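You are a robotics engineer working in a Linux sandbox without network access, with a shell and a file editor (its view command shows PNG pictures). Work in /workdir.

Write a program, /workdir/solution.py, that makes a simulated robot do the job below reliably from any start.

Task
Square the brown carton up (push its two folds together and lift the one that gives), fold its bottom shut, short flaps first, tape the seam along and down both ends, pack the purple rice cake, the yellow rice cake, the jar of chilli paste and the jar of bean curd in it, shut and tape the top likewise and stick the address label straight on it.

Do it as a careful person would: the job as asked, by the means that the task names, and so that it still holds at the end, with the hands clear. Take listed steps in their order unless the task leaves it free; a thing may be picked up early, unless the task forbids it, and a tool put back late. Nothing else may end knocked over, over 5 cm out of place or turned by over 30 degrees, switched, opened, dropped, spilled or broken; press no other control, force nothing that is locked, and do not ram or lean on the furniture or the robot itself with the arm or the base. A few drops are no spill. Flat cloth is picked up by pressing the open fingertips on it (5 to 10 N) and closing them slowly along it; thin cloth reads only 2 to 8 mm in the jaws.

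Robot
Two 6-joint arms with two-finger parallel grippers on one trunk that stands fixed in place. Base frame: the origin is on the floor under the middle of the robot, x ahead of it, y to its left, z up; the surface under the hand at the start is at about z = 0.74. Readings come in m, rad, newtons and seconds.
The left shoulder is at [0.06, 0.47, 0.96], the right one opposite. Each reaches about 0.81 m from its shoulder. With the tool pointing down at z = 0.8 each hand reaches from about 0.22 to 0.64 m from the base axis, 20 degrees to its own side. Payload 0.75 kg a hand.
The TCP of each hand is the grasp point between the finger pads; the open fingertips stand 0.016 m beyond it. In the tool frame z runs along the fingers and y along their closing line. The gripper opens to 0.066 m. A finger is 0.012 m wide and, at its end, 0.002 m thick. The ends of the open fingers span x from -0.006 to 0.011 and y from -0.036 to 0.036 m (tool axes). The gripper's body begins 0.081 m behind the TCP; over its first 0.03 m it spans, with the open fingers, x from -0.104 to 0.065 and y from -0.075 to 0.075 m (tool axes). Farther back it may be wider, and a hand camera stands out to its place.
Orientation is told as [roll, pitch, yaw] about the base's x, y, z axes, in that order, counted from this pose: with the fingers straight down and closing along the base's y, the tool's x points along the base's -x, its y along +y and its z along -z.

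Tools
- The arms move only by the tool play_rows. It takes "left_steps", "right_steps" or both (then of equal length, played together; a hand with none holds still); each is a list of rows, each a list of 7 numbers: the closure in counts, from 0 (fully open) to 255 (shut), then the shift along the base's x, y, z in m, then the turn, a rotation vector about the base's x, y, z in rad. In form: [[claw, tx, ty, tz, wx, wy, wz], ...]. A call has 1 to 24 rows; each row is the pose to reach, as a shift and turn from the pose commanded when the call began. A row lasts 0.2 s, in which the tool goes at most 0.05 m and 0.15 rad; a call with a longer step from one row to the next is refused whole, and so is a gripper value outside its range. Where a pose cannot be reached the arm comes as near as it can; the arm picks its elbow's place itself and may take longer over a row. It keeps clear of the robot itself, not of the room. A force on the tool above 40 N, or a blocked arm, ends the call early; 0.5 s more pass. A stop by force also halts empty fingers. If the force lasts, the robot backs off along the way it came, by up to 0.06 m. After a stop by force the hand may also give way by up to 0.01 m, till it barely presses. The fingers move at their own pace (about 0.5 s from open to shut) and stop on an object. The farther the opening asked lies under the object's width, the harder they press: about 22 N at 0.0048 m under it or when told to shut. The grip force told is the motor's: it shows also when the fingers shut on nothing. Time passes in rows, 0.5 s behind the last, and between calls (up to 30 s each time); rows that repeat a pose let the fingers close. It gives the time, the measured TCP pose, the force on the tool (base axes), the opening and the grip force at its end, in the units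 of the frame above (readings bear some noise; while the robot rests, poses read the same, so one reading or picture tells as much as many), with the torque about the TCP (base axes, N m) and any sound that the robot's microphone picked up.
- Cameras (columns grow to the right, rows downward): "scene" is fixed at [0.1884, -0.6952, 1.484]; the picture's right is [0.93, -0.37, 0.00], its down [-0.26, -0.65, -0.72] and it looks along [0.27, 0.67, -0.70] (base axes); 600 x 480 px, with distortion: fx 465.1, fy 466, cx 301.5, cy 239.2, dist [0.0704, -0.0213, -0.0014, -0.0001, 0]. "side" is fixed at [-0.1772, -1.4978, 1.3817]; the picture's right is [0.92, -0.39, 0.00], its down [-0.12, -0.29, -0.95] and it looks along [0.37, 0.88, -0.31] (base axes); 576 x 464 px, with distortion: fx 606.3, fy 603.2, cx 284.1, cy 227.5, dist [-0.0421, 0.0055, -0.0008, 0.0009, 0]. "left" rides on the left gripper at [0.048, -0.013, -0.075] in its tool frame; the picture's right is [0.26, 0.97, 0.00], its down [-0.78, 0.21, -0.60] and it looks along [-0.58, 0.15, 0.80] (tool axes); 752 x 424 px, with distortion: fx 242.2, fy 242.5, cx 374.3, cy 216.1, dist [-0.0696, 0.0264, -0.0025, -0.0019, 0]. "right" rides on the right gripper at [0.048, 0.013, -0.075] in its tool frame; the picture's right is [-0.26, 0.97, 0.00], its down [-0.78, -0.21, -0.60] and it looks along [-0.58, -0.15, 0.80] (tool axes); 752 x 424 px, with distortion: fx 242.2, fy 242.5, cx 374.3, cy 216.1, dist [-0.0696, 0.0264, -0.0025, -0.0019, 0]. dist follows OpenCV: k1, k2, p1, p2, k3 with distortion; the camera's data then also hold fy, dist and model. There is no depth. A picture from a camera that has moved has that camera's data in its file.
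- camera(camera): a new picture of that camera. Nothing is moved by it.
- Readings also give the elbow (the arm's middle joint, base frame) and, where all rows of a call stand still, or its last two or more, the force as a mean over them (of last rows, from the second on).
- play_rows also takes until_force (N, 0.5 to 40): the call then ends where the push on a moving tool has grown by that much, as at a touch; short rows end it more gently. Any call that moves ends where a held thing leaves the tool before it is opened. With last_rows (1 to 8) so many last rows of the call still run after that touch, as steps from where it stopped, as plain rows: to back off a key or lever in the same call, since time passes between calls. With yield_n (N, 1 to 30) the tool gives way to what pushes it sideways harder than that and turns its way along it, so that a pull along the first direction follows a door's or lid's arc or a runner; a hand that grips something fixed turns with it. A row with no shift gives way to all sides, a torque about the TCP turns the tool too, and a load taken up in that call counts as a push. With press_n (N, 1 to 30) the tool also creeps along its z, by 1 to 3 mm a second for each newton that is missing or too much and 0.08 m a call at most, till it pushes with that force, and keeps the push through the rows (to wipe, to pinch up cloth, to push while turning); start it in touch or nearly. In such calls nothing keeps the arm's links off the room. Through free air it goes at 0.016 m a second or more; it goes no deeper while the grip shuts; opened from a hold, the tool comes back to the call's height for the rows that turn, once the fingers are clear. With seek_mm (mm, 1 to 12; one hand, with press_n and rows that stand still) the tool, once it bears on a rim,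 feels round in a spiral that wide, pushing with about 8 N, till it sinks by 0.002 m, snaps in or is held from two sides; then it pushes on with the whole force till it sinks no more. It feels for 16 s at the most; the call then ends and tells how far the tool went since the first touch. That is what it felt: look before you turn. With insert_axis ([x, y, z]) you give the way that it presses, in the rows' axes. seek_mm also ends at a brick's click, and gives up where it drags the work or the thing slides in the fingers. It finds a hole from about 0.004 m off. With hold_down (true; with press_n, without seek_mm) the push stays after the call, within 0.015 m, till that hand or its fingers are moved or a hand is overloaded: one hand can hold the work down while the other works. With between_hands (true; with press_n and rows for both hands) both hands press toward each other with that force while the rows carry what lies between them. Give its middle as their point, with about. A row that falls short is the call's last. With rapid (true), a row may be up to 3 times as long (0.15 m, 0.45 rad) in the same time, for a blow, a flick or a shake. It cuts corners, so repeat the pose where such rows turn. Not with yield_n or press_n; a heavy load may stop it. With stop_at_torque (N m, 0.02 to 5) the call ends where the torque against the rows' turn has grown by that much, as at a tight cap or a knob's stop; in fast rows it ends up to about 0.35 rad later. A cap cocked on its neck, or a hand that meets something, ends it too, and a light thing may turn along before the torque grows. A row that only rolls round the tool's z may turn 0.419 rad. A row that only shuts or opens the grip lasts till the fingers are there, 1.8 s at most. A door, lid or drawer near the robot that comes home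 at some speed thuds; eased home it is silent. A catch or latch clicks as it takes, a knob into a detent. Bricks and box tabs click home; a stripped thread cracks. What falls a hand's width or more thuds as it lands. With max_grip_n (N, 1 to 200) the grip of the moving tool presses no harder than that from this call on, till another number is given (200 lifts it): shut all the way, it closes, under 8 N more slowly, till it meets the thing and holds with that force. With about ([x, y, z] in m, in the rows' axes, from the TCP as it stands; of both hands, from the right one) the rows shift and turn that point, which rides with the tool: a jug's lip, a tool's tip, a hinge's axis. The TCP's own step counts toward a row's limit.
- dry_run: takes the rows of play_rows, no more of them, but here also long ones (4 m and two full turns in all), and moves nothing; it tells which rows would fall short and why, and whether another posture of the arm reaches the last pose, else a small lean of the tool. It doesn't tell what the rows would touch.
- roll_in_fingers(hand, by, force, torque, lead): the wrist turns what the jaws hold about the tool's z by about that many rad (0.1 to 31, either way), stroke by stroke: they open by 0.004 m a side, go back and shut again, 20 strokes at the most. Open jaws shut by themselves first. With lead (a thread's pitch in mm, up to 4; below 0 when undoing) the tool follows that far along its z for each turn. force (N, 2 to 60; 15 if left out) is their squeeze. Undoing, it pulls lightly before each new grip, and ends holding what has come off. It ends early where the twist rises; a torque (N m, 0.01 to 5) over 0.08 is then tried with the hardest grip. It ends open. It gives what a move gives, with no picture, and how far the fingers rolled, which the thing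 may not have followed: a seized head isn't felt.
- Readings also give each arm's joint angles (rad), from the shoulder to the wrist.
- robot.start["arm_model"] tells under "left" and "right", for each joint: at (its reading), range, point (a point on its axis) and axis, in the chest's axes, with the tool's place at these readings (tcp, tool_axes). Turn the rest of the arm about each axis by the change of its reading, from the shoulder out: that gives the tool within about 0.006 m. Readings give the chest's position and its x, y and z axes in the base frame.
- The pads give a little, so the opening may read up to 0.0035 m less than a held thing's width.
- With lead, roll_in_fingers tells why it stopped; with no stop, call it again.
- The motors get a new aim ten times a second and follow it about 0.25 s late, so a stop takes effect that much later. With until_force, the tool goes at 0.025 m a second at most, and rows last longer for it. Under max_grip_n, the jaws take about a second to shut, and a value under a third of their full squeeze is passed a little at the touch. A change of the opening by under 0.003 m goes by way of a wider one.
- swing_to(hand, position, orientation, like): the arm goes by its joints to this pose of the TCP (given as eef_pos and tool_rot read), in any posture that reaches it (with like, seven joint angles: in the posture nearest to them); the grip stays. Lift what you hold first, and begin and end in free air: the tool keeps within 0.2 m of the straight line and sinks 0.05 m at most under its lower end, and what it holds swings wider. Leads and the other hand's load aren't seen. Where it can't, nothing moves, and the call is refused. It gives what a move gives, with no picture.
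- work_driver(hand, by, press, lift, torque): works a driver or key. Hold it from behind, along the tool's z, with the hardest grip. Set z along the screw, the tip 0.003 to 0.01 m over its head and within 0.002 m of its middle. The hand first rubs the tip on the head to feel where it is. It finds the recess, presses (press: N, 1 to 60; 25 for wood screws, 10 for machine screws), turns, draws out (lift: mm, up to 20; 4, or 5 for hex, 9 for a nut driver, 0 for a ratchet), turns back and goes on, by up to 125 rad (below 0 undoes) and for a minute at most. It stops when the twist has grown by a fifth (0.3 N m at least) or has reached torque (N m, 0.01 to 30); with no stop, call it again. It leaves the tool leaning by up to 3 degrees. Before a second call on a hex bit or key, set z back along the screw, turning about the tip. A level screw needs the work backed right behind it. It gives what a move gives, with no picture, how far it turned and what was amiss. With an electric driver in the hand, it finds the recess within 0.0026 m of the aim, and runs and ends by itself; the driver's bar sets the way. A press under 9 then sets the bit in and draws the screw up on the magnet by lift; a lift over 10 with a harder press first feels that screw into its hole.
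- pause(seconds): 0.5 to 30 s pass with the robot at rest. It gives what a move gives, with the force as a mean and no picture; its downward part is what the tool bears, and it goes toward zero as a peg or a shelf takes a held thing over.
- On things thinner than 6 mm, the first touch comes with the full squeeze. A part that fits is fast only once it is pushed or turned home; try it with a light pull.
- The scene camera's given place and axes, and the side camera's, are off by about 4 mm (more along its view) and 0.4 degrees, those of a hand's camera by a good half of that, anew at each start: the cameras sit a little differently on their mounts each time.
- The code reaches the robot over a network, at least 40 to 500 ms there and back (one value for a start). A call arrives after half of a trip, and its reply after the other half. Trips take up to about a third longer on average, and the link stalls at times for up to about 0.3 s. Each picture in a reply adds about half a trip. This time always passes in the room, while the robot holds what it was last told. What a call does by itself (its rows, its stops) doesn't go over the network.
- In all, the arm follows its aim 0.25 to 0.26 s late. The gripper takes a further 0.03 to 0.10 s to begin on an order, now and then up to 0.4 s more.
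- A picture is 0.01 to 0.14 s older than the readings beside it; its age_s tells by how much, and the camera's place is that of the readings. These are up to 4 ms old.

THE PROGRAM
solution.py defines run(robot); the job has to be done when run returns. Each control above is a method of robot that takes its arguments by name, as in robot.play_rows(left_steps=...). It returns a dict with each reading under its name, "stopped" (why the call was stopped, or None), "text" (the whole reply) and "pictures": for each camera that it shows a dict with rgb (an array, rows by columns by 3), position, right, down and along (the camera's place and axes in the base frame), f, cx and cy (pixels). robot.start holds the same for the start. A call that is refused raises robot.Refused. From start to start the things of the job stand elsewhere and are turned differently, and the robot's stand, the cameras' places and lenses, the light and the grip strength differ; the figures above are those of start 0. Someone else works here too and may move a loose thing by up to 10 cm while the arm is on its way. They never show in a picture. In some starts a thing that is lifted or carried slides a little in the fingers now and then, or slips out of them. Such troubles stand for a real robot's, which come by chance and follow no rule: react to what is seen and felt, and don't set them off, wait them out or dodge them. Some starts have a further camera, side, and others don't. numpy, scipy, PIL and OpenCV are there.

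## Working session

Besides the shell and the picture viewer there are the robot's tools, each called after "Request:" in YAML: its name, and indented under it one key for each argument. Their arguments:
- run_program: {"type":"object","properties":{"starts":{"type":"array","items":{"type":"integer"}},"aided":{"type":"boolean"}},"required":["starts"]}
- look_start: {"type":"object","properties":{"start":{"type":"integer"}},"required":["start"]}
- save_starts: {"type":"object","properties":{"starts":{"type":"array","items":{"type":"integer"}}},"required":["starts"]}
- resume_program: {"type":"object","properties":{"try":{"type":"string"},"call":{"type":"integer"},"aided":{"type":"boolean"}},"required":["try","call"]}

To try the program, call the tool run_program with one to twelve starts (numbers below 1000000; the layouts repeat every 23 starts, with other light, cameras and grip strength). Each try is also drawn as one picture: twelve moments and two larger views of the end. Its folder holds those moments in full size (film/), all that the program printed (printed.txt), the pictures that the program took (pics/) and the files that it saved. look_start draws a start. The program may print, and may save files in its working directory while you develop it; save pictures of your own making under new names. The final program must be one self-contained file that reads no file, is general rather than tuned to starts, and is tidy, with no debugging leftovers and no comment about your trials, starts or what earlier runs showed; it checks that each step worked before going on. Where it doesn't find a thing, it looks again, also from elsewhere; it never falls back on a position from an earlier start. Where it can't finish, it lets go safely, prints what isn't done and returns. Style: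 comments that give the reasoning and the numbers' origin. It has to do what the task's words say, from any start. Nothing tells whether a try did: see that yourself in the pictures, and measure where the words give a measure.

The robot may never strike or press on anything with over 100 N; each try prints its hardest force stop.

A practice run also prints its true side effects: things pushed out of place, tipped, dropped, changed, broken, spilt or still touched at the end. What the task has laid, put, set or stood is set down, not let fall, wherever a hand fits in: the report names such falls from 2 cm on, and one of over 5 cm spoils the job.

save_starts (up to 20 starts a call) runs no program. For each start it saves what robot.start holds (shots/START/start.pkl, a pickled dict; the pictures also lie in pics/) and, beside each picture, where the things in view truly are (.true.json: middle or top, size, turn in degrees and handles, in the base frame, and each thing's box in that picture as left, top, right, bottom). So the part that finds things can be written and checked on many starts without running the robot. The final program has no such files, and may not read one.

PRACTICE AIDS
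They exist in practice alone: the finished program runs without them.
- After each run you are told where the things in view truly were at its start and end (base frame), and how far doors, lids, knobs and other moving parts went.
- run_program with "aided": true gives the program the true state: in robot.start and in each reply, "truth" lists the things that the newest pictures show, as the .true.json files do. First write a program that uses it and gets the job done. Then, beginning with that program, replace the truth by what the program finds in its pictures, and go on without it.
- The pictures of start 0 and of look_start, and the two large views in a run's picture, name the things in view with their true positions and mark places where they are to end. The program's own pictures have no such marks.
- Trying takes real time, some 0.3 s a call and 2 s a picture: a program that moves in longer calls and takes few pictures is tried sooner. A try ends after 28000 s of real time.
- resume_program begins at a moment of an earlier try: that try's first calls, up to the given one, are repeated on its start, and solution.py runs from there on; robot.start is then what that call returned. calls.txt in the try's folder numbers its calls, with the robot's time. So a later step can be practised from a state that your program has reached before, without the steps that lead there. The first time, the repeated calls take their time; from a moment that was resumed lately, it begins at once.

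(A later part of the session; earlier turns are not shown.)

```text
truly, at the start (base frame, m): brown carton middle [0.484, -0.044, 0.742], turned -91.0 degrees; purple rice cake middle [0.392, 0.159, 0.758], turned -83.0 degrees; brown carton inside top [0.434, -0.043, 0.828], turned -91.0 degrees; yellow rice cake middle [0.404, 0.274, 0.758], turned 85.0 degrees; jar of chilli paste middle [0.506, 0.132, 0.769], turned 2.0 degrees; jar of bean curd middle [0.672, 0.121, 0.769], turned 78.0 degrees; address label middle [0.621, 0.283, 0.815], turned -104.0 degrees; brown carton front bottom flap middle [0.385, -0.042, 0.742], turned to 0.0 degrees (shut 90.0, open 0.0); brown carton left bottom flap middle [0.389, -0.007, 0.749], turned to 0.0 degrees (shut 90.0, open 0.0); brown carton back bottom flap middle [0.381, -0.212, 0.752], turned to 0.0 degrees (shut 90.0, open 0.0); brown carton right bottom flap middle [0.384, -0.247, 0.745], turned to -0.0 degrees (shut 90.0, open 0.0); brown carton left wall middle [0.484, -0.009, 0.749], turned to 2.0 degrees (shut 90.0, open 0.0); brown carton back wall middle [0.48, -0.214, 0.752], turned to 178.0 degrees (shut 90.0, open 0.0); brown carton right wall middle [0.479, -0.249, 0.745], turned to 2.0 degrees (shut 90.0, open 0.0)
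truly, at the end (base frame, m): brown carton middle [0.341, -0.084, 0.797], turned 145.0 degrees; purple rice cake middle [0.336, -0.036, 0.765], turned -124.0 degrees; brown carton inside top [0.39, -0.012, 0.748], turned 145.0 degrees; yellow rice cake middle [0.386, 0.028, 0.764], turned 54.0 degrees; jar of chilli paste middle [0.431, -0.103, 0.776], turned -2.0 degrees; jar of bean curd middle [0.469, -0.031, 0.776], turned 36.0 degrees; address label middle [0.417, 0.006, 0.855], turned -125.0 degrees; brown carton front top flap middle [0.365, -0.048, 0.853], turned to 90.2 degrees (shut 90.0, open 0.0); brown carton right top flap middle [0.326, 0.033, 0.849], turned to 90.0 degrees (shut 90.0, open 0.0); brown carton left top flap middle [0.454, -0.057, 0.849], turned to 90.0 degrees (shut 90.0, open 0.0); brown carton right wall middle [0.29, 0.058, 0.797], turned to 89.4 degrees (shut 90.0, open 0.0); red tape gun middle [0.588, -0.488, 0.769], turned 27.0 degrees
truly, parts that move: brown carton front bottom flap turns from 90 (shut) to 0 (open) degrees: 0 at the start, -58.7 to 90.3 on the way, 90 at the end; brown carton left bottom flap turns from 90 (shut) to 0 (open) degrees: 0 at the start, -0.9 to 149.7 on the way, 89.7 at the end; brown carton back bottom flap turns from 90 (shut) to 0 (open) degrees: 0 at the start, -27.4 to 90.3 on the way, 90 at the end; brown carton right bottom flap turns from 90 (shut) to 0 (open) degrees: -0 at the start, -0 to 148.5 on the way, 89.7 at the end; brown carton left wall turns from 90 (shut) to 0 (open) degrees: 2 at the start, 2 to 135 on the way, 89.4 at the end; brown carton back wall turns from 90 (shut) to 0 (open) degrees: 178 at the start, 45 to 178 on the way, 90.6 at the end; brown carton right wall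 turns from 90 (shut) to 0 (open) degrees: 2 at the start, 2 to 135 on the way, 89.4 at the end; brown carton left top flap turns from 90 (shut) to 0 (open) degrees: 0 at the start, 0 to 108.1 on the way, 90 at the end
Trouble with packing: the left hand lost what it held.
The carton is packed, taped and labelled.

start 98: the program ran to its end; ended at 1079 s after 600 calls; force stops 1, the hardest at 40 N; side effects: none; picture: runs/098_start98/film.png
truly, at the start (base frame, m): brown carton middle [0.483, -0.109, 0.742], turned -92.0 degrees; purple rice cake middle [0.363, 0.109, 0.758], turned -75.0 degrees; brown carton inside top [0.433, -0.107, 0.828], turned -92.0 degrees; yellow rice cake middle [0.479, 0.168, 0.758], turned 5.0 degrees; jar of chilli paste middle [0.44, 0.31, 0.769], turned -55.0 degrees; jar of bean curd middle [0.641, 0.131, 0.769], turned 177.0 degrees; address label middle [0.574, 0.273, 0.815], turned -105.0 degrees; label feeder middle [0.599, 0.267, 0.777], turned -105.0 degrees; brown carton left bottom flap middle [0.389, -0.07, 0.749], turned to 0.0 degrees (shut 90.0, open 0.0); brown carton front bottom flap middle [0.384, -0.105, 0.742], turned to 0.0 degrees (shut 90.0, open 0.0); brown carton left wall middle [0.484, -0.074, 0.749], turned to 2.0 degrees (shut 90.0, open 0.0); brown carton back bottom flap middle [0.378, -0.275, 0.752], turned to 0.0 degrees (shut 90.0, open 0.0); brown carton right bottom flap middle [0.381, -0.31, 0.745], turned to -0.0 degrees (shut 90.0, open 0.0); brown carton back wall middle [0.477, -0.278, 0.752], turned to 178.0 degrees (shut 90.0, open 0.0); brown carton left top flap middle [0.579, -0.077, 0.749], turned to 0.0 degrees (shut 90.0, open 0.0); brown carton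 front top flap middle [0.582, -0.112, 0.742], turned to 0.0 degrees (shut 90.0, open 0.0)
truly, at the end (base frame, m): brown carton middle [0.365, -0.087, 0.797], turned 151.0 degrees; purple rice cake middle [0.367, -0.033, 0.764], turned -114.0 degrees; brown carton inside top [0.407, -0.012, 0.748], turned 151.0 degrees; yellow rice cake middle [0.401, 0.035, 0.764], turned 64.0 degrees; jar of chilli paste middle [0.464, -0.092, 0.776], turned -59.0 degrees; jar of bean curd middle [0.496, -0.01, 0.776], turned 176.0 degrees; address label middle [0.432, 0.023, 0.855], turned -118.0 degrees; red tape gun middle [0.535, -0.5, 0.769], turned 10.0 degrees; brown carton front top flap middle [0.386, -0.05, 0.853], turned to 90.2 degrees (shut 90.0, open 0.0); brown carton right top flap middle [0.338, 0.028, 0.849], turned to 90.0 degrees (shut 90.0, open 0.0)
truly, parts that move: brown carton left bottom flap turns from 90 (shut) to 0 (open) degrees: 0 at the start, -4.2 to 157.4 on the way, 89.7 at the end; brown carton front bottom flap turns from 90 (shut) to 0 (open) degrees: 0 at the start, -61.1 to 90.4 on the way, 90 at the end; brown carton left wall turns from 90 (shut) to 0 (open) degrees: 2 at the start, 2 to 135 on the way, 89.3 at the end; brown carton back bottom flap turns from 90 (shut) to 0 (open) degrees: 0 at the start, -29.4 to 90.3 on the way, 90 at the end; brown carton right bottom flap turns from 90 (shut) to 0 (open) degrees: -0 at the start, -4.1 to 149.2 on the way, 89.7 at the end; brown carton back wall turns from 90 (shut) to 0 (open) degrees: 178 at the start, 45 to 178 on the way, 90.7 at the end; brown carton left top flap turns from 90 (shut) to 0 (open) degrees: 0 at the start, -0.7 to 90 on the way, 90 at the end; brown carton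 front top flap turns from 90 (shut) to 0 (open) degrees: 0 at the start, -53.4 to 90.3 on the way, 90.2 at the end
The carton is packed, taped and labelled.

start 99: the program ran to its end; ended at 1188 s after 618 calls; force stops 0; side effects: none; picture: runs/098_start99/film.png
truly, at the start (base frame, m): brown carton middle [0.352, -0.092, 0.742], turned -92.0 degrees; purple rice cake middle [0.267, 0.124, 0.758], turned -99.0 degrees; brown carton inside top [0.303, -0.09, 0.828], turned -92.0 degrees; yellow rice cake middle [0.291, 0.342, 0.758], turned 54.0 degrees; jar of chilli paste middle [0.501, 0.131, 0.769], turned 159.0 degrees; jar of bean curd middle [0.57, 0.014, 0.769], turned -18.0 degrees; address label middle [0.454, 0.284, 0.815], turned -119.0 degrees; label feeder middle [0.476, 0.271, 0.777], turned -119.0 degrees; brown carton left bottom flap middle [0.258, -0.054, 0.749], turned to 0.0 degrees (shut 90.0, open 0.0); brown carton front bottom flap middle [0.253, -0.089, 0.742], turned to 0.0 degrees (shut 90.0, open 0.0); brown carton left wall middle [0.353, -0.057, 0.749], turned to 2.0 degrees (shut 90.0, open 0.0); brown carton left top flap middle [0.448, -0.059, 0.749], turned to 0.0 degrees (shut 90.0, open 0.0); brown carton front top flap middle [0.451, -0.094, 0.742], turned to 0.0 degrees (shut 90.0, open 0.0); brown carton back bottom flap middle [0.249, -0.259, 0.752], turned to 0.0 degrees (shut 90.0, open 0.0); brown carton back wall middle [0.348, -0.262, 0.752], turned to 178.0 degrees (shut 90.0, open 0.0); brown carton right bottom flap middle [0.252, -0.294, 0.745], turned to -0.0 degrees (shut 90.0, open 0.0)
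truly, at the end (base frame, m): brown carton middle [0.357, -0.093, 0.797], turned 147.0 degrees; purple rice cake middle [0.354, -0.04, 0.765], turned -121.0 degrees; brown carton inside top [0.405, -0.02, 0.748], turned 147.0 degrees; yellow rice cake middle [0.405, 0.027, 0.764], turned 59.0 degrees; jar of chilli paste middle [0.431, -0.081, 0.776], turned 85.0 degrees; jar of bean curd middle [0.507, -0.029, 0.776], turned 108.0 degrees; address label middle [0.433, 0.013, 0.855], turned -121.0 degrees; label feeder middle [0.424, 0.299, 0.777], turned -122.0 degrees; red tape gun middle [0.469, -0.5, 0.769], turned 30.0 degrees; brown carton front top flap middle [0.381, -0.057, 0.853], turned to 90.2 degrees (shut 90.0, open 0.0); brown carton left top flap middle [0.47, -0.063, 0.849], turned to 90.0 degrees (shut 90.0, open 0.0); brown carton right top flap middle [0.338, 0.024, 0.849], turned to 90.0 degrees (shut 90.0, open 0.0)
truly, parts that move: brown carton left bottom flap turns from 90 (shut) to 0 (open) degrees: 0 at the start, -3.9 to 156.8 on the way, 89.7 at the end; brown carton front bottom flap turns from 90 (shut) to 0 (open) degrees: 0 at the start, -61.8 to 90.4 on the way, 90 at the end; brown carton left wall turns from 90 (shut) to 0 (open) degrees: 2 at the start, 2 to 95.3 on the way, 89.3 at the end; brown carton left top flap turns from 90 (shut) to 0 (open) degrees: 0 at the start, 0 to 108.8 on the way, 90 at the end; brown carton front top flap turns from 90 (shut) to 0 (open) degrees: 0 at the start, -50 to 90.3 on the way, 90.2 at the end; brown carton back bottom flap turns from 90 (shut) to 0 (open) degrees: 0 at the start, -25.9 to 90.3 on the way, 90 at the end; brown carton back wall turns from 90 (shut) to 0 (open) degrees: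 178 at the start, 45 to 178 on the way, 90.7 at the end; brown carton right bottom flap turns from 90 (shut) to 0 (open) degrees: -0 at the start, -3.8 to 149 on the way, 89.7 at the end
The carton is packed, taped and labelled.
```

```bash
cd /workdir; awk '/done squaring/{on=1} on' runs/098_start106/trace.txt | cut -c1-150 | head -75; grep -n "carton fit" runs/098_start106/trace.txt | head -4
```

```text
 345 done squaring the carton up @173
 351 #174 stand_on_its_top:1679 l p270,-39,954 e0,1,-13 F0,-1,1 w49.7 | r p275,-279,967 e-1,1,0 F1,1,1 w49.9
 353 #175 stand_on_its_top:1680 l p321,-35,822 e0,3,-13 F0,0,1 w49.7 | r p324,-280,833 e-2,-2,-2 F0,0,1 w49.9
 354 #176 stand_on_its_top:1680 l p322,-37,828 e2,1,-7 F1,0,-3 w49.7 | r p326,-277,834 e0,1,-1 F0,0,-2 w49.9
 356 #177 stand_on_its_top:1680 l p321,-41,837 e0,-3,2 F1,-3,-1 w49.7 | r p328,-278,838 e2,1,3 F1,2,-2 w49.9
 357 #178 stand_on_its_top:1680 l p320,-37,834 e-1,1,-1 F1,-4,-1 w49.7 | r p327,-280,833 e0,-1,-2 F0,0,2 w49.9
 362 #179 stand_on_its_top:1682 l p319,-36,832 e-2,2,-3 F0,-1,0 w2.8 | r p325,-280,832 e-2,-2,-3 F0,0,1 w3.5
 363 #180 stand_on_its_top:1683 r p325,-280,832 e-2,-2,-3 F0,1,1 w3.1
 368 #181 stand_on_its_top:1686 l p385,44,1045 e-5,5,-2 F-3,5,-2 w2.8 | r p392,-204,1045 e2,-4,-2 F-4,-4,-3 w2.7
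 369 #182 stand_on_its_top:1688 r p392,-204,1046 e2,-4,-1 F-2,-2,-2 w3.5
 371 #183 stand_on_its_top:1690 l p386,43,1014 e-4,3,8 F2,-4,8 w2.7 | r p391,-204,1009 e1,-4,3 F2,2,5 w4.6
 373 #184 stand_on_its_top:1695 l p385,44,1012 e-5,4,6 F1,-1,1 w30.0 | r p390,-203,1006 e1,-3,0 F0,1,1 w30.2
 374 #185 stand_on_its_top:1696 l p372,45,1050 e-3,5,-4 F0,0,-1 w30.0 | r p410,-203,1050 e1,-3,-3 F0,-1,-2 w30.2
 378 #186 stand_back:1131 l p386,-73,917 e-4,7,-20 F0,-1,-1 w65.6 | r p391,-80,936 e1,0,-1 F2,2,2 w66.0
 378 #189 carton fit_carton:1165 [ 0.451 -0.073] [-90.   3.   1.  -3.   2.  -3.] 505/0.85
 378 done standing it on its top @189
 383 #190 stand_back:1131 l p452,-64,902 e1,9,-15 F-2,4,-3 w65.6 | r p451,-75,913 e0,-2,-4 F-3,-2,-2 w66.0
 383 #193 carton fit_carton:1165 [ 0.45  -0.076] [-90.   3.   1.  -3.   2.  -3.] 496/0.84
 387 #194 drag_by_flap:1788 r p367,-106,1058 e-1,0,-3 F-3,-4,-2 w40.2
 388 #195 drag_by_flap:1789 r p366,-104,998 e0,1,-3 F3,3,1 w40.2
 390 #196 drag_by_flap:1789 r p365,-104,1001 e-2,1,0 F3,3,1 w40.2
 391 #197 drag_by_flap:1789 r p367,-106,1000 e0,0,0 F1,0,0 w40.2
 392 #198 drag_by_flap:1790 r p367,-107,1001 e0,-1,0 F-1,-1,0 w2.6
 397 #199 drag_by_flap:1791 r p382,-113,1003 e0,-1,2 F-2,-3,1 w2.6
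 398 #200 drag_by_flap:1792 r p383,-113,1003 e1,-1,2 F-2,-1,1 w40.6
 400 #201 drag_by_flap:1793 r p384,-111,1061 e1,-1,0 F-3,-4,-2 w40.6
 404 #202 stand_back:1131 l p399,-16,898 e-1,9,-19 F3,-3,2 w65.6 | r p399,-25,915 e-1,0,-2 F2,2,2 w65.9
 404 #205 carton fit_carton:1165 [ 0.412 -0.024] [-29.  11.   1.  -3.  -1.   0.] 525/0.88
 413 #207 spread_long_flaps:1818 l p409,54,1044 e0,0,-11 F-4,3,-2 w59.6 | r p342,-63,1054 e-1,1,-2 F-3,-4,-2 w0.0
 415 #208 spread_long_flaps:1819 l p409,56,1027 e0,2,-13 F0,0,1 w59.6 | r p343,-62,1037 e0,2,-3 F3,4,2 w0.0
 416 #209 spread_long_flaps:1819 l p411,57,1023 e2,3,-17 F-4,4,-2 w59.6 | r p342,-64,1041 e-1,0,1 F0,0,-2 w0.0
 416 (spread_long_flaps:1819) the left hand is held up on its way
 417 #210 withdraw:826 l p410,59,1018 e-1,0,-21 F4,-5,2 w59.6
 420 #211 withdraw:826 l p411,68,1125 e0,0,-24 F3,-3,1 w59.6
 421 #212 withdraw:826 r p341,-65,1059 e0,0,0 F0,0,-3 w30.0
 424 #213 withdraw:826 r p333,-71,1164 e-1,-2,-4 F-1,0,-2 w30.0
 431 #215 stand_back:1131 l p412,-16,898 e1,8,-19 F3,-2,2 w65.6 | r p410,-22,915 e-1,2,-2 F3,4,2 w65.8
 431 #218 carton fit_carton:1165 [ 0.409 -0.023] [-30.  12.   1.  -3.  -1.   0.] 495/0.85
 440 #220 spread_long_flaps:1818 l p407,56,1043 e-1,1,-12 F-4,4,-2 w59.6 | r p340,-61,1054 e-1,1,-1 F-3,-4,-2 w0.1
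 441 #221 spread_long_flaps:1819 l p408,57,1027 e0,2,-13 F-1,-1,0 w59.6 | r p340,-60,1037 e-1,2,-3 F4,5,2 w0.1
 442 #222 spread_long_flaps:1819 l p410,58,1023 e2,3,-18 F-3,5,-2 w59.6 | r p338,-60,1040 e-3,2,0 F0,1,-2 w0.1
 442 (spread_long_flaps:1819) the left hand is held up on its way
 444 #223 withdraw:826 l p410,60,1017 e0,-1,-21 F4,-4,2 w59.6
 447 #224 withdraw:826 l p412,70,1125 e1,1,-22 F4,-4,3 w59.6
 448 #225 withdraw:826 r p335,-60,1058 e-1,2,1 F3,4,2 w29.9
 450 #226 withdraw:826 r p329,-67,1160 e-1,-1,-7 F0,0,-1 w29.9
 458 #228 stand_back:1131 l p407,-13,897 e-1,10,-20 F2,-3,2 w65.7 | r p408,-21,916 e-1,2,-1 F2,3,2 w65.9
 458 #231 carton fit_carton:1165 [ 0.411 -0.02 ] [-31.  11.   1.  -3.  -1.  -1.] 527/0.89
 467 #233 spread_long_flaps:1818 l p410,60,1044 e-1,1,-11 F-3,3,-2 w59.3 | r p342,-57,1054 e0,1,-2 F-3,-4,-2 w0.0
 468 #234 spread_long_flaps:1819 l p411,61,1028 e0,2,-13 F-1,0,1 w59.3 | r p342,-56,1038 e0,3,-2 F3,4,2 w0.0
 469 #235 spread_long_flaps:1819 l p412,61,1023 e1,2,-17 F-3,3,-2 w59.3 | r p339,-58,1040 e-2,1,0 F3,4,2 w0.0
 469 (spread_long_flaps:1819) the left hand is held up on its way
 471 #236 withdraw:826 l p412,63,1018 e-1,-1,-21 F5,-4,3 w59.3
 473 #237 withdraw:826 l p414,72,1127 e1,0,-22 F2,-3,1 w59.3
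 475 #238 withdraw:826 r p336,-60,1056 e-1,0,0 F3,4,2 w30.1
 478 #239 withdraw:826 r p329,-64,1165 e-1,0,-1 F1,1,2 w30.1
 485 #241 stand_back:1131 l p409,-11,899 e-1,9,-18 F2,-3,2 w65.8 | r p409,-18,915 e-2,2,-2 F2,3,2 w66.1
 485 #244 carton fit_carton:1165 [ 0.413 -0.019] [-31.  11.   1.  -3.  -1.  -1.] 512/0.87
 494 #246 spread_long_flaps:1818 l p414,61,1045 e-1,0,-11 F-4,3,-2 w59.7 | r p343,-55,1054 e0,1,-2 F-3,-3,-3 w0.0
 495 #247 spread_long_flaps:1819 l p414,62,1029 e-1,1,-12 F0,-1,-1 w59.7 | r p343,-55,1038 e0,1,-3 F2,4,1 w0.0
 496 #248 spread_long_flaps:1819 l p416,65,1025 e1,4,-16 F-3,3,-2 w59.7 | r p341,-54,1042 e-2,2,2 F2,5,2 w0.0
 496 (spread_long_flaps:1819) the left hand is held up on its way
 498 #249 withdraw:826 l p416,68,1021 e0,0,-20 F4,-4,1 w59.7
 500 #250 withdraw:826 l p419,77,1128 e2,0,-22 F1,-1,0 w59.7
 502 #251 withdraw:826 r p338,-56,1058 e-1,0,0 F4,4,2 w29.9
 504 #252 withdraw:826 r p333,-61,1166 e1,0,-1 F3,5,3 w29.9
 511 #254 stand_back:1131 l p411,-9,898 e-2,10,-19 F3,-3,3 w65.8 | r p412,-17,916 e-2,2,-1 F2,3,2 w66.4
 511 #257 carton fit_carton:1165 [ 0.413 -0.014] [-33.  11.   1.  -3.  -1.  -1.] 487/0.88
 518 #258 drag_by_flap:1788 r p391,-102,1060 e0,1,-1 F0,0,2 w40.1
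 520 #259 drag_by_flap:1789 r p392,-102,998 e1,1,-3 F3,4,0 w40.1
 521 #260 drag_by_flap:1789 r p391,-102,1001 e0,1,0 F3,3,1 w40.1
 523 #261 drag_by_flap:1790 r p390,-104,1001 e-2,-1,0 F1,1,1 w2.4
 525 #262 drag_by_flap:1791 r p376,-113,1001 e0,0,0 F4,3,2 w2.4
 527 #263 drag_by_flap:1792 r p375,-113,1000 e-1,0,-1 F4,4,1 w40.4
 528 #264 drag_by_flap:1793 r p373,-114,1061 e-2,-1,0 F-2,-4,-2 w40.4
180: 289 #144 carton fit_carton:1165 [ 0.446 -0.154] [-89.  27.] 408/0.99
206: 345 #173 carton fit_carton:1165 [ 0.443 -0.158] [-88.  92.] 292/0.95
221: 378 #189 carton fit_carton:1165 [ 0.451 -0.073] [-90.   3.   1.  -3.   2.  -3.] 505/0.85
224: 383 #193 carton fit_carton:1165 [ 0.45  -0.076] [-90.   3.   1.  -3.   2.  -3.] 496/0.84
```

```bash
cd /workdir; grep -E "bare|done |carton fit|on carton|\(" runs/098_start93/trace.txt | cut -c1-150 | tail -62; grep -h " bare " runs/098_start*/trace.txt | grep -v "\[\]" | wc -l; grep -H "^.... !" runs/098_start*/trace.txt | cut -c1-250
```

```text
 539 #291 on carton align:2235 [ 0.001 -0.017  0.    -0.075  0.051 -0.086]
 546 #297 on carton align:2235 [-0.002 -0.004 -0.    -0.016  0.068 -0.07 ]
 648 #340 carton fit_carton:1165 [ 0.393 -0.08 ] [-33.   2.  90.  90.  89.  91.] 520/0.87
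 648 #340 carton fit_carton:1165 [ 0.393 -0.081] [-33.   2.  90.  90.  89.  91.] 514/0.91
 653 #341 bare_spots:2381 l p295,-13,935 e2,2,-2 F1,-3,1 w66.3 | r p495,-151,937 e2,-4,0 F-3,-2,-1 w65.7
 653 bare ['-122,-12', '-122,-30', '-122,-46']
 653 (tape_shut:2417) the tape leaves a part of the seam bare
 665 #352 carton fit_carton:1165 [ 0.393 -0.081] [-33.   3.  90.  90.  89.  91.] 517/0.85
 665 #352 carton fit_carton:1165 [ 0.393 -0.08 ] [-33.   2.  90.  90.  89.  91.] 511/0.91
 721 #379 on carton align:2235 [-0.008 -0.009  0.01   0.001  0.084 -0.096]
 724 #382 on carton align:2235 [ 0.001 -0.    -0.001 -0.001  0.084 -0.089]
 758 #403 on carton align:2235 [ 0.    -0.015 -0.    -0.056  0.058 -0.069]
 765 #409 on carton align:2235 [ 0.001 -0.    -0.    -0.009  0.058 -0.073]
 899 #473 carton fit_carton:1165 [ 0.39  -0.076] [-34.   2.  90.  90.  89.  90.] 546/0.85
 899 #473 carton fit_carton:1165 [ 0.39  -0.075] [-34.   2.  90.  90.  89.  90.] 507/0.96
 904 #474 bare_spots:2381 l p291,-8,938 e1,0,1 F1,-1,0 w66.2 | r p495,-145,936 e4,-4,-1 F-4,-1,-1 w65.9
 904 bare ['-122,-12', '-122,-30', '-122,-46']
 904 (tape_shut:2417) the tape leaves a part of the seam bare
 916 #485 carton fit_carton:1165 [ 0.39  -0.074] [-34.   2.  90.  90.  89.  90.] 542/0.87
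 916 #485 carton fit_carton:1165 [ 0.39  -0.074] [-34.   2.  90.  90.  89.  90.] 508/0.92
 974 #513 on carton align:2235 [-0.008 -0.015  0.009 -0.017  0.088 -0.09 ]
 979 #518 on carton align:2235 [ 0.    -0.002  0.     0.     0.076 -0.088]
1012 #538 on carton align:2235 [ 0.    -0.011  0.    -0.062  0.061 -0.069]
1019 #544 on carton align:2235 [ 0.002 -0.    -0.     0.001  0.055 -0.066]
1156 #610 carton fit_carton:1165 [ 0.388 -0.075] [-34.   3.  90.  90.  89.  90.] 539/0.91
1156 #610 carton fit_carton:1165 [ 0.388 -0.075] [-34.   3.  90.  90.  89.  90.] 509/0.91
1161 #611 bare_spots:2381 l p290,-9,935 e2,0,-2 F2,-2,1 w66.0 | r p490,-144,934 e2,-2,-3 F-3,-2,-2 w65.9
1161 bare ['-122,-12', '-122,-30', '-122,-46']
1161 (tape_shut:2417) the tape leaves a part of the seam bare
1173 #622 carton fit_carton:1165 [ 0.388 -0.074] [-34.   2.  90.  90.  89.  90.] 551/0.89
1173 #622 carton fit_carton:1165 [ 0.388 -0.075] [-34.   2.  90.  90.  89.  90.] 509/0.94
1229 #648 on carton align:2235 [-0.007 -0.009  0.008  0.012  0.078 -0.099]
1232 #651 on carton align:2235 [ 0.    -0.    -0.001 -0.001  0.076 -0.077]
1264 #671 on carton align:2235 [-0.002 -0.01  -0.    -0.052  0.057 -0.102]
1271 #677 on carton align:2235 [-0.001 -0.004 -0.    -0.017  0.069 -0.093]
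1406 #742 carton fit_carton:1165 [ 0.389 -0.075] [-33.   2.  90.  90.  89.  91.] 548/0.88
1406 #742 carton fit_carton:1165 [ 0.39  -0.075] [-33.   2.  90.  90.  89.  91.] 517/0.93
1411 #743 bare_spots:2381 l p292,-8,935 e3,2,-2 F2,-3,2 w65.8 | r p495,-142,935 e4,-1,-2 F-4,-1,-2 w65.6
1411 bare ['-122,-12']
1411 (tape_shut:2417) the tape leaves a part of the seam bare
1423 #754 carton fit_carton:1165 [ 0.391 -0.074] [-33.   2.  90.  90.  89.  90.] 532/0.91
1423 #754 carton fit_carton:1165 [ 0.39  -0.075] [-33.   2.  90.  90.  89.  90.] 509/0.94
1481 #783 on carton align:2235 [-0.008 -0.014  0.008 -0.016  0.084 -0.111]
1484 #786 on carton align:2235 [ 0.001 -0.002 -0.002  0.003  0.08  -0.09 ]
1516 #806 on carton align:2235 [-0.003 -0.014 -0.    -0.071  0.068 -0.058]
1523 #812 on carton align:2235 [ 0.    -0.005 -0.    -0.017  0.075 -0.085]
1657 #878 carton fit_carton:1165 [ 0.39  -0.073] [-33.   2.  90.  90.  89.  90.] 554/0.86
1657 #878 carton fit_carton:1165 [ 0.39  -0.073] [-33.   2.  90.  90.  89.  90.] 511/0.92
1663 #879 bare_spots:2381 l p292,-7,937 e2,-1,0 F2,-3,1 w66.0 | r p490,-144,935 e0,-6,-2 F-3,-1,-1 w65.7
1663 bare ['-122,-12']
1663 (tape_shut:2417) the tape leaves a part of the seam bare
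1674 #890 carton fit_carton:1165 [ 0.391 -0.072] [-33.   2.  90.  90.  90.  90.] 535/0.91
1674 #890 carton fit_carton:1165 [ 0.391 -0.072] [-33.   2.  90.  90.  90.  90.] 511/0.93
1737 #924 on carton align:2235 [-0.007 -0.007  0.01   0.007  0.082 -0.108]
1742 #930 on carton align:2235 [-0.    -0.001 -0.     0.005  0.077 -0.085]
1780 #954 on carton align:2235 [-0.003 -0.012  0.    -0.062  0.073 -0.07 ]
1786 #960 on carton align:2235 [ 0.002  0.001 -0.    -0.003  0.07  -0.072]
1923 #1024 carton fit_carton:1165 [ 0.391 -0.067] [-34.   2.  90.  90.  89.  90.] 519/0.89
1923 #1024 carton fit_carton:1165 [ 0.391 -0.067] [-34.   2.  90.  90.  89.  90.] 504/0.91
1928 #1025 bare_spots:2381 l p291,0,935 e0,0,-2 F2,-4,0 w66.1 | r p491,-137,935 e0,-4,-2 F-2,-1,-1 w65.8
1928 bare ['-122,-12']
1928 (tape_shut:2417) the tape leaves a part of the seam bare
6
runs/098_start106/trace.txt: 178 ! set_aside:1401 stopped in row 9 (left hand): the held thing left the tool; the commanded pose is now the measured one
runs/098_start97/trace.txt: 674 ! put_in:1984 stopped in row 10 (left hand): the held thing left the tool; the commanded pose is now the measured one
runs/098_start98/trace.txt: 564 ! roll_over:1949 stopped in row 6 (left hand): the force on the tool passed its limit at 40 N (the readings are from after the stop); the commanded pose is now the measured one
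```

View /workdir/runs/098_start93/film.png

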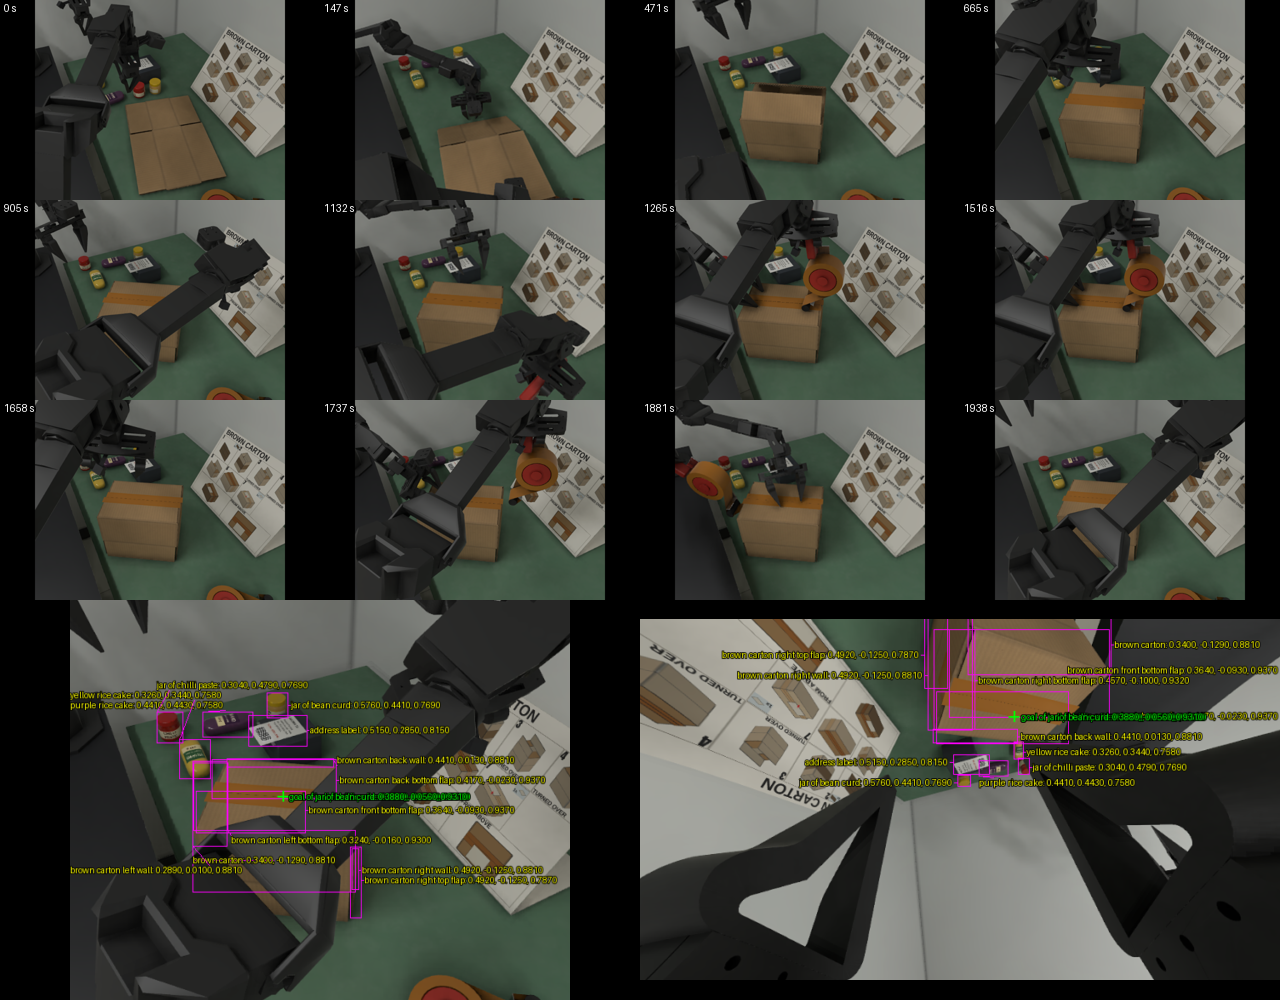

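```bash
cd /workdir; grep -n "" runs/098_start106/trace.txt | awk -F: '{t=$2+0} t>=165 && t<=262' | cut -c1-140 | head -60
```

```text
107: 166 #66 pick:1354 l p560,47,834 e-1,-1,0 F0,0,1 w66.0
108: 166 #67 find jar of bean curd [0.613 0.059 7.662] 84/1.00 jar_shape
109: 167 #68 pick:1365 l p586,64,821 e4,1,2 F-3,4,1 w66.0
110: 168 #69 pick:1365 l p581,61,816 e0,-2,-2 F2,-3,-1 w66.0
111: 170 #70 pick:1365 l p579,63,812 e-2,0,-6 F3,-5,-2 w66.0
112: 171 #71 pick:1365 l p581,63,820 e0,0,2 F0,0,-2 w66.0
113: 172 #72 pick:1366 l p614,54,793 e1,-5,13 F-5,3,4 w65.9
114: 174 #73 pick:1367 l p615,54,792 e2,-4,12 F-4,3,3 w50.9
115: 175 #74 pick:1372 l p613,58,830 e0,-1,0 F0,-1,-3 w50.9 g33
116: 178 ! set_aside:1401 stopped in row 9 (left hand): the held thing left the tool; the commanded pose is now the measured one
117: 178 (set_aside:1401) the left hand lost what it held
118: 178 #75 set_aside:1401 l p599,128,902 e0,0,0 F-4,3,0 w0.0
119: 180 #76 withdraw:826 l p600,126,905 e1,-2,3 F-1,0,0 w30.0
120: 182 #77 withdraw:826 l p578,126,1015 e4,-5,10 F1,0,-2 w30.0
121: 184 #78 withdraw:826 r p420,-248,1132 e0,0,2 F-4,-2,-3 w66.0
122: 184 #78 withdraw:826 r p420,-248,1132 e0,0,2 F-4,-2,-3 w66.0
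123: 186 #79 find_again:1124 l p614,114,773 e17,-16,33 F-5,4,-3 w66.1
124: 187 #80 find_again:1124 l p591,131,726 e-5,1,-14 F6,-4,1 w66.1
125: 187 #82 find jar of bean curd [ 0.605  0.047 -4.17 ] 129/1.00 jar_shape
126: 191 #83 pick:1354 l p558,55,821 e-3,2,-12 F0,0,1 w66.1
127: 191 #84 find jar of bean curd [0.617 0.052 3.927] 142/0.99 jar_shape
128: 194 #85 pick:1365 l p585,62,807 e0,5,-11 F-3,4,1 w66.1
129: 195 #86 pick:1365 l p586,57,813 e1,0,-6 F0,0,-2 w66.1
130: 196 #87 pick:1365 l p585,57,810 e0,0,-8 F4,-4,-2 w66.1
131: 197 #88 pick:1365 l p582,58,809 e-3,1,-9 F3,-2,-1 w66.1
132: 199 #89 pick:1366 l p615,49,779 e-2,-3,-1 F-5,4,0 w66.1
133: 200 #90 pick:1367 l p615,49,779 e-2,-3,-1 F-4,4,2 w50.6
134: 202 #91 pick:1372 l p612,52,822 e-5,0,-8 F0,0,-3 w50.6 g33
135: 211 #93 set_aside:1401 l p299,342,817 e-1,2,-13 F1,0,0 w50.6 g33
136: 213 #94 set_aside:1402 l p302,338,776 e2,-2,-3 F-8,7,35 w50.6 g33
137: 215 #95 set_aside:1404 l p303,343,765 e3,3,-14 F-1,1,0 w65.7
138: 216 #96 set_aside:1406 l p308,384,820 e2,0,-13 F-1,0,-2 w65.7
139: 216 done clearing the place @96
140: 222 #97 slide_flat:1458 l p393,-70,799 e-3,2,-12 F1,0,1 w29.6 | r p364,-302,820 e0,-2,9 F2,1,-2 w30.0
141: 223 #98 slide_flat:1458 r p362,-304,812 e-3,-3,1 F-2,-1,1 w30.0
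142: 224 #99 slide_flat:1459 l p394,-73,758 e-2,0,-3 F-4,7,9 w29.8 | r p363,-303,760 e-2,-2,-1 F0,1,0 w30.0
143: 225 #100 slide_flat:1460 l p396,-75,758 e-1,-2,3 F-4,6,22 w30.2 | r p363,-304,756 e-2,-3,1 F-5,-3,20 w29.5
144: 226 #101 slide_flat:1460 l p395,-74,758 e-1,-2,0 F0,0,11 w29.5 | r p362,-304,757 e-2,-3,0 F0,-2,7 w29.4
145: 230 #102 slide_flat:1461 l p476,-23,758 e-4,-8,2 F-8,6,18 w29.6 | r p479,-245,755 e0,0,1 F-10,-5,18 w29.7
146: 232 #103 slide_flat:1463 l p474,-21,792 e-1,2,-16 F1,-1,-2 w29.6 | r p479,-245,804 e0,0,-2 F0,-1,-1 w30.2
147: 235 #104 stand_back:1131 l p440,-120,718 e-5,10,-22 F3,-4,1 w65.6 | r p446,-131,739 e1,-1,-1 F2,2,0 w66.1
148: 235 #107 find flat carton [  0.45   -0.134 -88.489] 445/0.99 flat_shape
149: 240 #108 part_the_layers:1483 l p445,88,828 e0,4,-12 F0,0,1 w29.8 | r p454,-351,841 e-3,1,1 F-2,0,1 w30.4
150: 240 #111 find flat carton [  0.452  -0.141 -88.486] 422/0.91 flat_shape
151: 243 #112 part_the_layers:1490 l p448,78,744 e2,0,-6 F-6,7,9 w30.3 | r p456,-359,749 e-2,0,-1 F1,1,0 w30.4
152: 244 #113 part_the_layers:1490 l p448,78,744 e2,0,-6 F3,-2,5 w29.6
153: 245 #114 part_the_layers:1490 l p447,78,745 e1,1,-5 F3,-3,-1 w29.5
154: 246 #115 part_the_layers:1490 l p443,79,746 e-3,1,-4 F-1,0,-1 w29.6
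155: 248 #116 part_the_layers:1491 l p445,77,744 e-1,0,4 F-6,6,21 w30.3 | r p456,-359,742 e-2,0,2 F-4,-1,22 w30.4
156: 249 #117 part_the_layers:1491 l p445,78,744 e-2,0,0 F-2,2,14 w30.4 | r p455,-359,742 e-3,0,0 F0,1,10 w30.4
157: 250 #118 part_the_layers:1493 l p446,76,743 e2,11,-1 F-9,11,15 w30.5 | r p453,-345,744 e-2,1,-2 F4,0,-1 w30.4
158: 251 #119 part_the_layers:1494 r p453,-345,744 e-2,1,-2 F2,0,-2 w30.4
159: 252 #120 part_the_layers:1494 r p454,-343,746 e0,3,0 F0,0,-2 w30.4
160: 254 #121 part_the_layers:1494 r p457,-347,746 e2,-1,1 F3,0,-2 w30.4
161: 254 #122 part_the_layers:1494 r p451,-347,744 e-3,-1,-1 F3,0,-1 w30.4
162: 256 #123 part_the_layers:1502 l p447,69,744 e2,5,0 F-2,10,14 w29.7 | r p447,-334,745 e-8,12,-1 F1,-1,-1 w30.4
163: 258 #124 part_the_layers:1502 l p447,68,745 e2,-1,1 F6,2,6 w29.3 | r p455,-332,747 e1,1,2 F-3,-7,1 w30.4
164: 260 #125 part_the_layers:1509 l p446,68,744 e1,0,0 F-2,12,4 w29.3 | r p454,-332,764 e-1,-1,-1 F0,-8,-2 w30.4
165: 261 #126 part_the_layers:1509 l p446,68,744 e1,0,1 F-1,16,3 w29.4 | r p455,-331,780 e1,-1,-1 F-1,-15,-2 w30.4
166: 262 #127 part_the_layers:1509 l p446,69,744 e1,0,1 F-1,18,1 w29.3 | r p456,-325,794 e2,3,3 F-1,-17,1 w30.4
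```

```bash
cd /workdir; awk '$1>=546 && $1<=625' runs/098_start93/trace.txt | grep -E "near_wall|roll_on|hold" | cut -c1-110; echo; awk '$1>=1523 && $1<=1640' runs/098_start93/trace.txt | grep -E "near_wall|roll_on" | cut -c1-110; ls runs/098_start93/pics | grep left | tail -40 | tr '\n' ' '; cat dev/show.py
```

```text
 571 #306 hold:2281 l p437,-51,941 e-4,0,1 F-2,4,15 w66.0
 572 #307 hold:2282 l p437,-52,940 e-4,-1,2 F-2,4,19 w66.0
 577 #309 lay_near_wall:2334 r p324,-38,973 e-2,-3,-3 F0,0,-3 w21.6 g22
 579 #310 lay_near_wall:2335 r p326,-33,952 e0,2,1 F0,1,6 w24.4 g22
 580 #311 lay_near_wall:2336 r p327,-38,962 e0,-3,-1 F-1,0,-3 w22.8 g22
 583 #312 lay_near_wall:2339 r p263,3,917 e-4,-1,-5 F-1,1,-2 w21.8 g22
 584 #313 lay_near_wall:2342 l p407,-100,962 e-4,-3,2 F-4,5,-2 w66.0
 586 #314 hold:2281 l p407,-98,941 e-5,0,1 F0,0,6 w66.0
 587 #315 hold:2282 l p407,-98,941 e-5,0,3 F0,1,9 w65.9
 588 #316 lay_near_wall:2344 l p406,-98,941 e-5,0,3 F-1,3,12 w65.4
 589 #317 lay_near_wall:2346 r p271,4,908 e-2,-2,-6 F0,-1,-3 w21.8 g21
 590 #318 roll_on_wall:2291 r p293,-11,908 e5,-7,-6 F-5,8,-4 w26.0 g22
 595 #319 roll_on_wall:2292 r p297,-13,956 e9,-8,-5 F-3,2,-7 w26.0 g22
 597 #320 lay_near_wall:2348 r p269,5,960 e-4,0,-2 F1,-5,-5 w23.2 g22
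 599 #321 lay_near_wall:2346 r p265,-5,908 e-1,0,-6 F0,0,-2 w23.1 g22
 600 #322 roll_on_wall:2291 r p288,-22,909 e7,-7,-5 F-5,7,-5 w26.0 g22
 605 #323 roll_on_wall:2292 r p291,-23,955 e10,-8,-6 F-3,4,-7 w26.3 g22
 607 #324 lay_near_wall:2348 r p261,-7,958 e-5,-1,-4 F2,-4,-4 w23.8 g22
 608 #325 lay_near_wall:2350 r p266,1,911 e-4,0,-6 F0,1,-3 w23.8 g22
 611 #326 lay_near_wall:2351 r p292,-13,893 e6,-4,6 F-8,6,1 w27.0 g22
 614 #327 lay_near_wall:2352 r p286,-3,902 e0,6,13 F-7,8,4 w27.6 g22
 617 #328 lay_near_wall:2353 r p263,6,981 e-2,1,-6 F0,-5,-6 w22.1 g23

1554 #824 lay_near_wall:2334 r p319,-26,975 e-3,0,-1 F0,0,-3 w21.7 g22
1556 #825 lay_near_wall:2335 r p321,-21,953 e-1,5,2 F0,1,4 w23.7 g22
1557 #826 lay_near_wall:2336 r p324,-25,966 e2,1,3 F0,0,-4 w22.0 g22
1560 #827 lay_near_wall:2339 r p264,16,924 e0,1,2 F0,0,-3 w21.6 g22
1561 #828 lay_near_wall:2342 l p400,-94,963 e-4,-4,3 F-4,5,-1 w66.2
1565 #831 lay_near_wall:2344 l p398,-94,941 e-7,-4,3 F-1,3,18 w65.5
1566 #832 lay_near_wall:2346 r p280,32,917 e0,1,3 F1,-6,-5 w21.6 g21
1567 #833 roll_on_wall:2291 r p299,20,912 e14,-7,-2 F-3,8,-5 w24.3 g22
1572 #834 roll_on_wall:2292 r p301,17,960 e16,-11,-1 F-3,4,-6 w24.7 g22
1574 #835 lay_near_wall:2348 r p269,36,963 e-1,-2,1 F2,-7,-5 w24.5 g22
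1575 #836 lay_near_wall:2346 r p244,1,911 e-1,0,-3 F-1,7,-5 w24.3 g22
1577 #837 roll_on_wall:2291 r p273,-17,916 e24,-15,2 F-2,5,-5 w24.3 g22
1578 #838 roll_on_wall:2291 r p273,-17,916 e21,-12,2 F-2,8,-4 w24.2 g22
1578 #839 roll_on_wall:2291 r p273,-17,915 e17,-11,1 F-4,8,-5 w24.2 g22
1580 #840 roll_on_wall:2291 r p274,-19,915 e15,-10,1 F-4,7,-4 w24.5 g22
1580 #841 roll_on_wall:2291 r p274,-20,915 e12,-9,1 F-4,7,-4 w24.6 g22
1581 #842 roll_on_wall:2291 r p275,-22,915 e9,-8,1 F-4,8,-5 w25.0 g22
1582 #843 roll_on_wall:2291 r p278,-23,914 e8,-7,0 F-5,8,-4 w25.2 g22
1583 #844 roll_on_wall:2291 r p279,-24,915 e7,-6,1 F-4,8,-4 w25.6 g22
1584 #845 roll_on_wall:2291 r p281,-25,915 e5,-4,1 F-4,8,-4 w25.9 g22
1585 #846 roll_on_wall:2291 r p282,-25,916 e3,-2,2 F-6,9,-4 w26.0 g22
1586 #847 roll_on_wall:2291 r p283,-25,916 e1,0,2 F-6,10,-4 w26.5 g22
1591 #848 roll_on_wall:2292 r p287,-29,957 e5,-5,-4 F-5,4,-8 w27.6 g22
1592 #849 lay_near_wall:2348 r p267,-13,963 e0,2,1 F2,-4,-4 w24.3 g22
1594 #850 lay_near_wall:2346 r p280,9,914 e-3,1,0 F-1,-4,-5 w24.5 g22
1595 #851 roll_on_wall:2291 r p295,-1,912 e8,-5,-2 F-5,7,-5 w25.4 g23
1596 #852 roll_on_wall:2291 r p296,-2,913 e5,-4,-1 F-4,10,-4 w25.4 g22
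1597 #853 roll_on_wall:2291 r p297,-2,914 e3,-1,0 F-6,10,-4 w25.5 g22
1602 #854 roll_on_wall:2292 r p304,-8,956 e7,-6,-5 F-4,3,-8 w27.2 g21
1603 #855 lay_near_wall:2348 r p280,9,964 e-2,0,2 F1,-5,-5 w25.0 g22
1605 #856 lay_near_wall:2346 r p273,0,919 e-1,3,5 F0,1,-2 w24.9 g22
1606 #857 roll_on_wall:2291 r p288,-11,913 e9,-5,-1 F-4,8,-6 w25.1 g22
1607 #858 roll_on_wall:2291 r p289,-11,914 e7,-3,0 F-4,10,-5 w25.4 g22
1608 #859 roll_on_wall:2291 r p291,-12,916 e5,-1,2 F-6,11,-4 w26.0 g22
1609 #860 roll_on_wall:2291 r p292,-11,917 e3,1,3 F-6,9,-3 w26.0 g22
1614 #861 roll_on_wall:2292 r p299,-21,959 e9,-7,-2 F-4,2,-9 w27.2 g22
1616 #862 lay_near_wall:2348 r p274,-2,966 e-1,1,4 F0,-5,-5 w25.3 g21
1617 #863 lay_near_wall:2350 r p279,4,917 e-1,1,0 F0,0,-4 w25.3 g22
1620 #864 lay_near_wall:2351 r p303,-12,897 e8,-5,10 F-6,6,-1 w26.2 g22
1623 #865 lay_near_wall:2352 r p309,-15,890 e14,-8,1 F-4,6,-2 w25.8 g22
1627 #866 lay_near_wall:2353 r p276,9,988 e1,1,1 F0,-5,-7 w19.6 g22
590_left.json 590_left.png 657_left.json 657_left.png 661_left.json 661_left.png 669_left.json 669_left.png 696_left.json 696_left.png 699_left.json 699_left.png 719_left.json 719_left.png 725_left.json 725_left.png 790_left.json 790_left.png 794_left.json 794_left.png 802_left.json 802_left.png 832_left.json 832_left.png 835_left.json 835_left.png 855_left.json 855_left.png 861_left.json 861_left.png 927_left.json 927_left.png 931_left.json 931_left.png 939_left.json 939_left.png 974_left.json 974_left.png 980_left.json 980_left.png #!/usr/bin/env python3
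"""show.py RUN_START pattern [n0 n1] [-c classes]: montage of a run's pictures"""
import sys,glob,os; sys.path[:0]=['/workdir/dev']
from vis import *
import argparse
ap=argparse.ArgumentParser(); ap.add_argument('run'); ap.add_argument('n',nargs='*'); ap.add_argument('-c',type=int,default=3); ap.add_argument('-s',type=float,default=0.65); ap.add_argument('-k',action='store_true'); a=ap.parse_args()
d=glob.glob('/workdir/runs/%s'%a.run.replace('_','_start'))[0]; fs=sorted(glob.glob(d+'/pics/*.png'),key=lambda f:int(os.path.basename(f).split('_')[0]))
if not a.n: print(' '.join(os.path.basename(f)[:-4].replace('_left','l').replace('_right','r').replace('_scene','s') for f in fs)); sys.exit()
sel=[]
for n in a.n:
    if ':' in n: sel+=fs[slice(*[int(x) if x else None for x in n.replace('m','-').split(':')])]
    else: sel+=[f for f in fs if int(os.path.basename(f).split('_')[0])==int(n)]
ims=[]
for f in sel:
    name=f.split('_')[-1]; first=[g for g in fs if g.endswith(name)][0]; v=run_view(f,colour_cast(cam.load(first)['rgb']))
    for k in (False,True)[:1+a.k]:
        im=np.ascontiguousarray(draw(v,classes=k)); cv2.putText(im,os.path.basename(f)[:-4],(4,18),0,0.6,(255,0,255),2); ims.append(im)
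sheet(ims,a.c,a.s)
```

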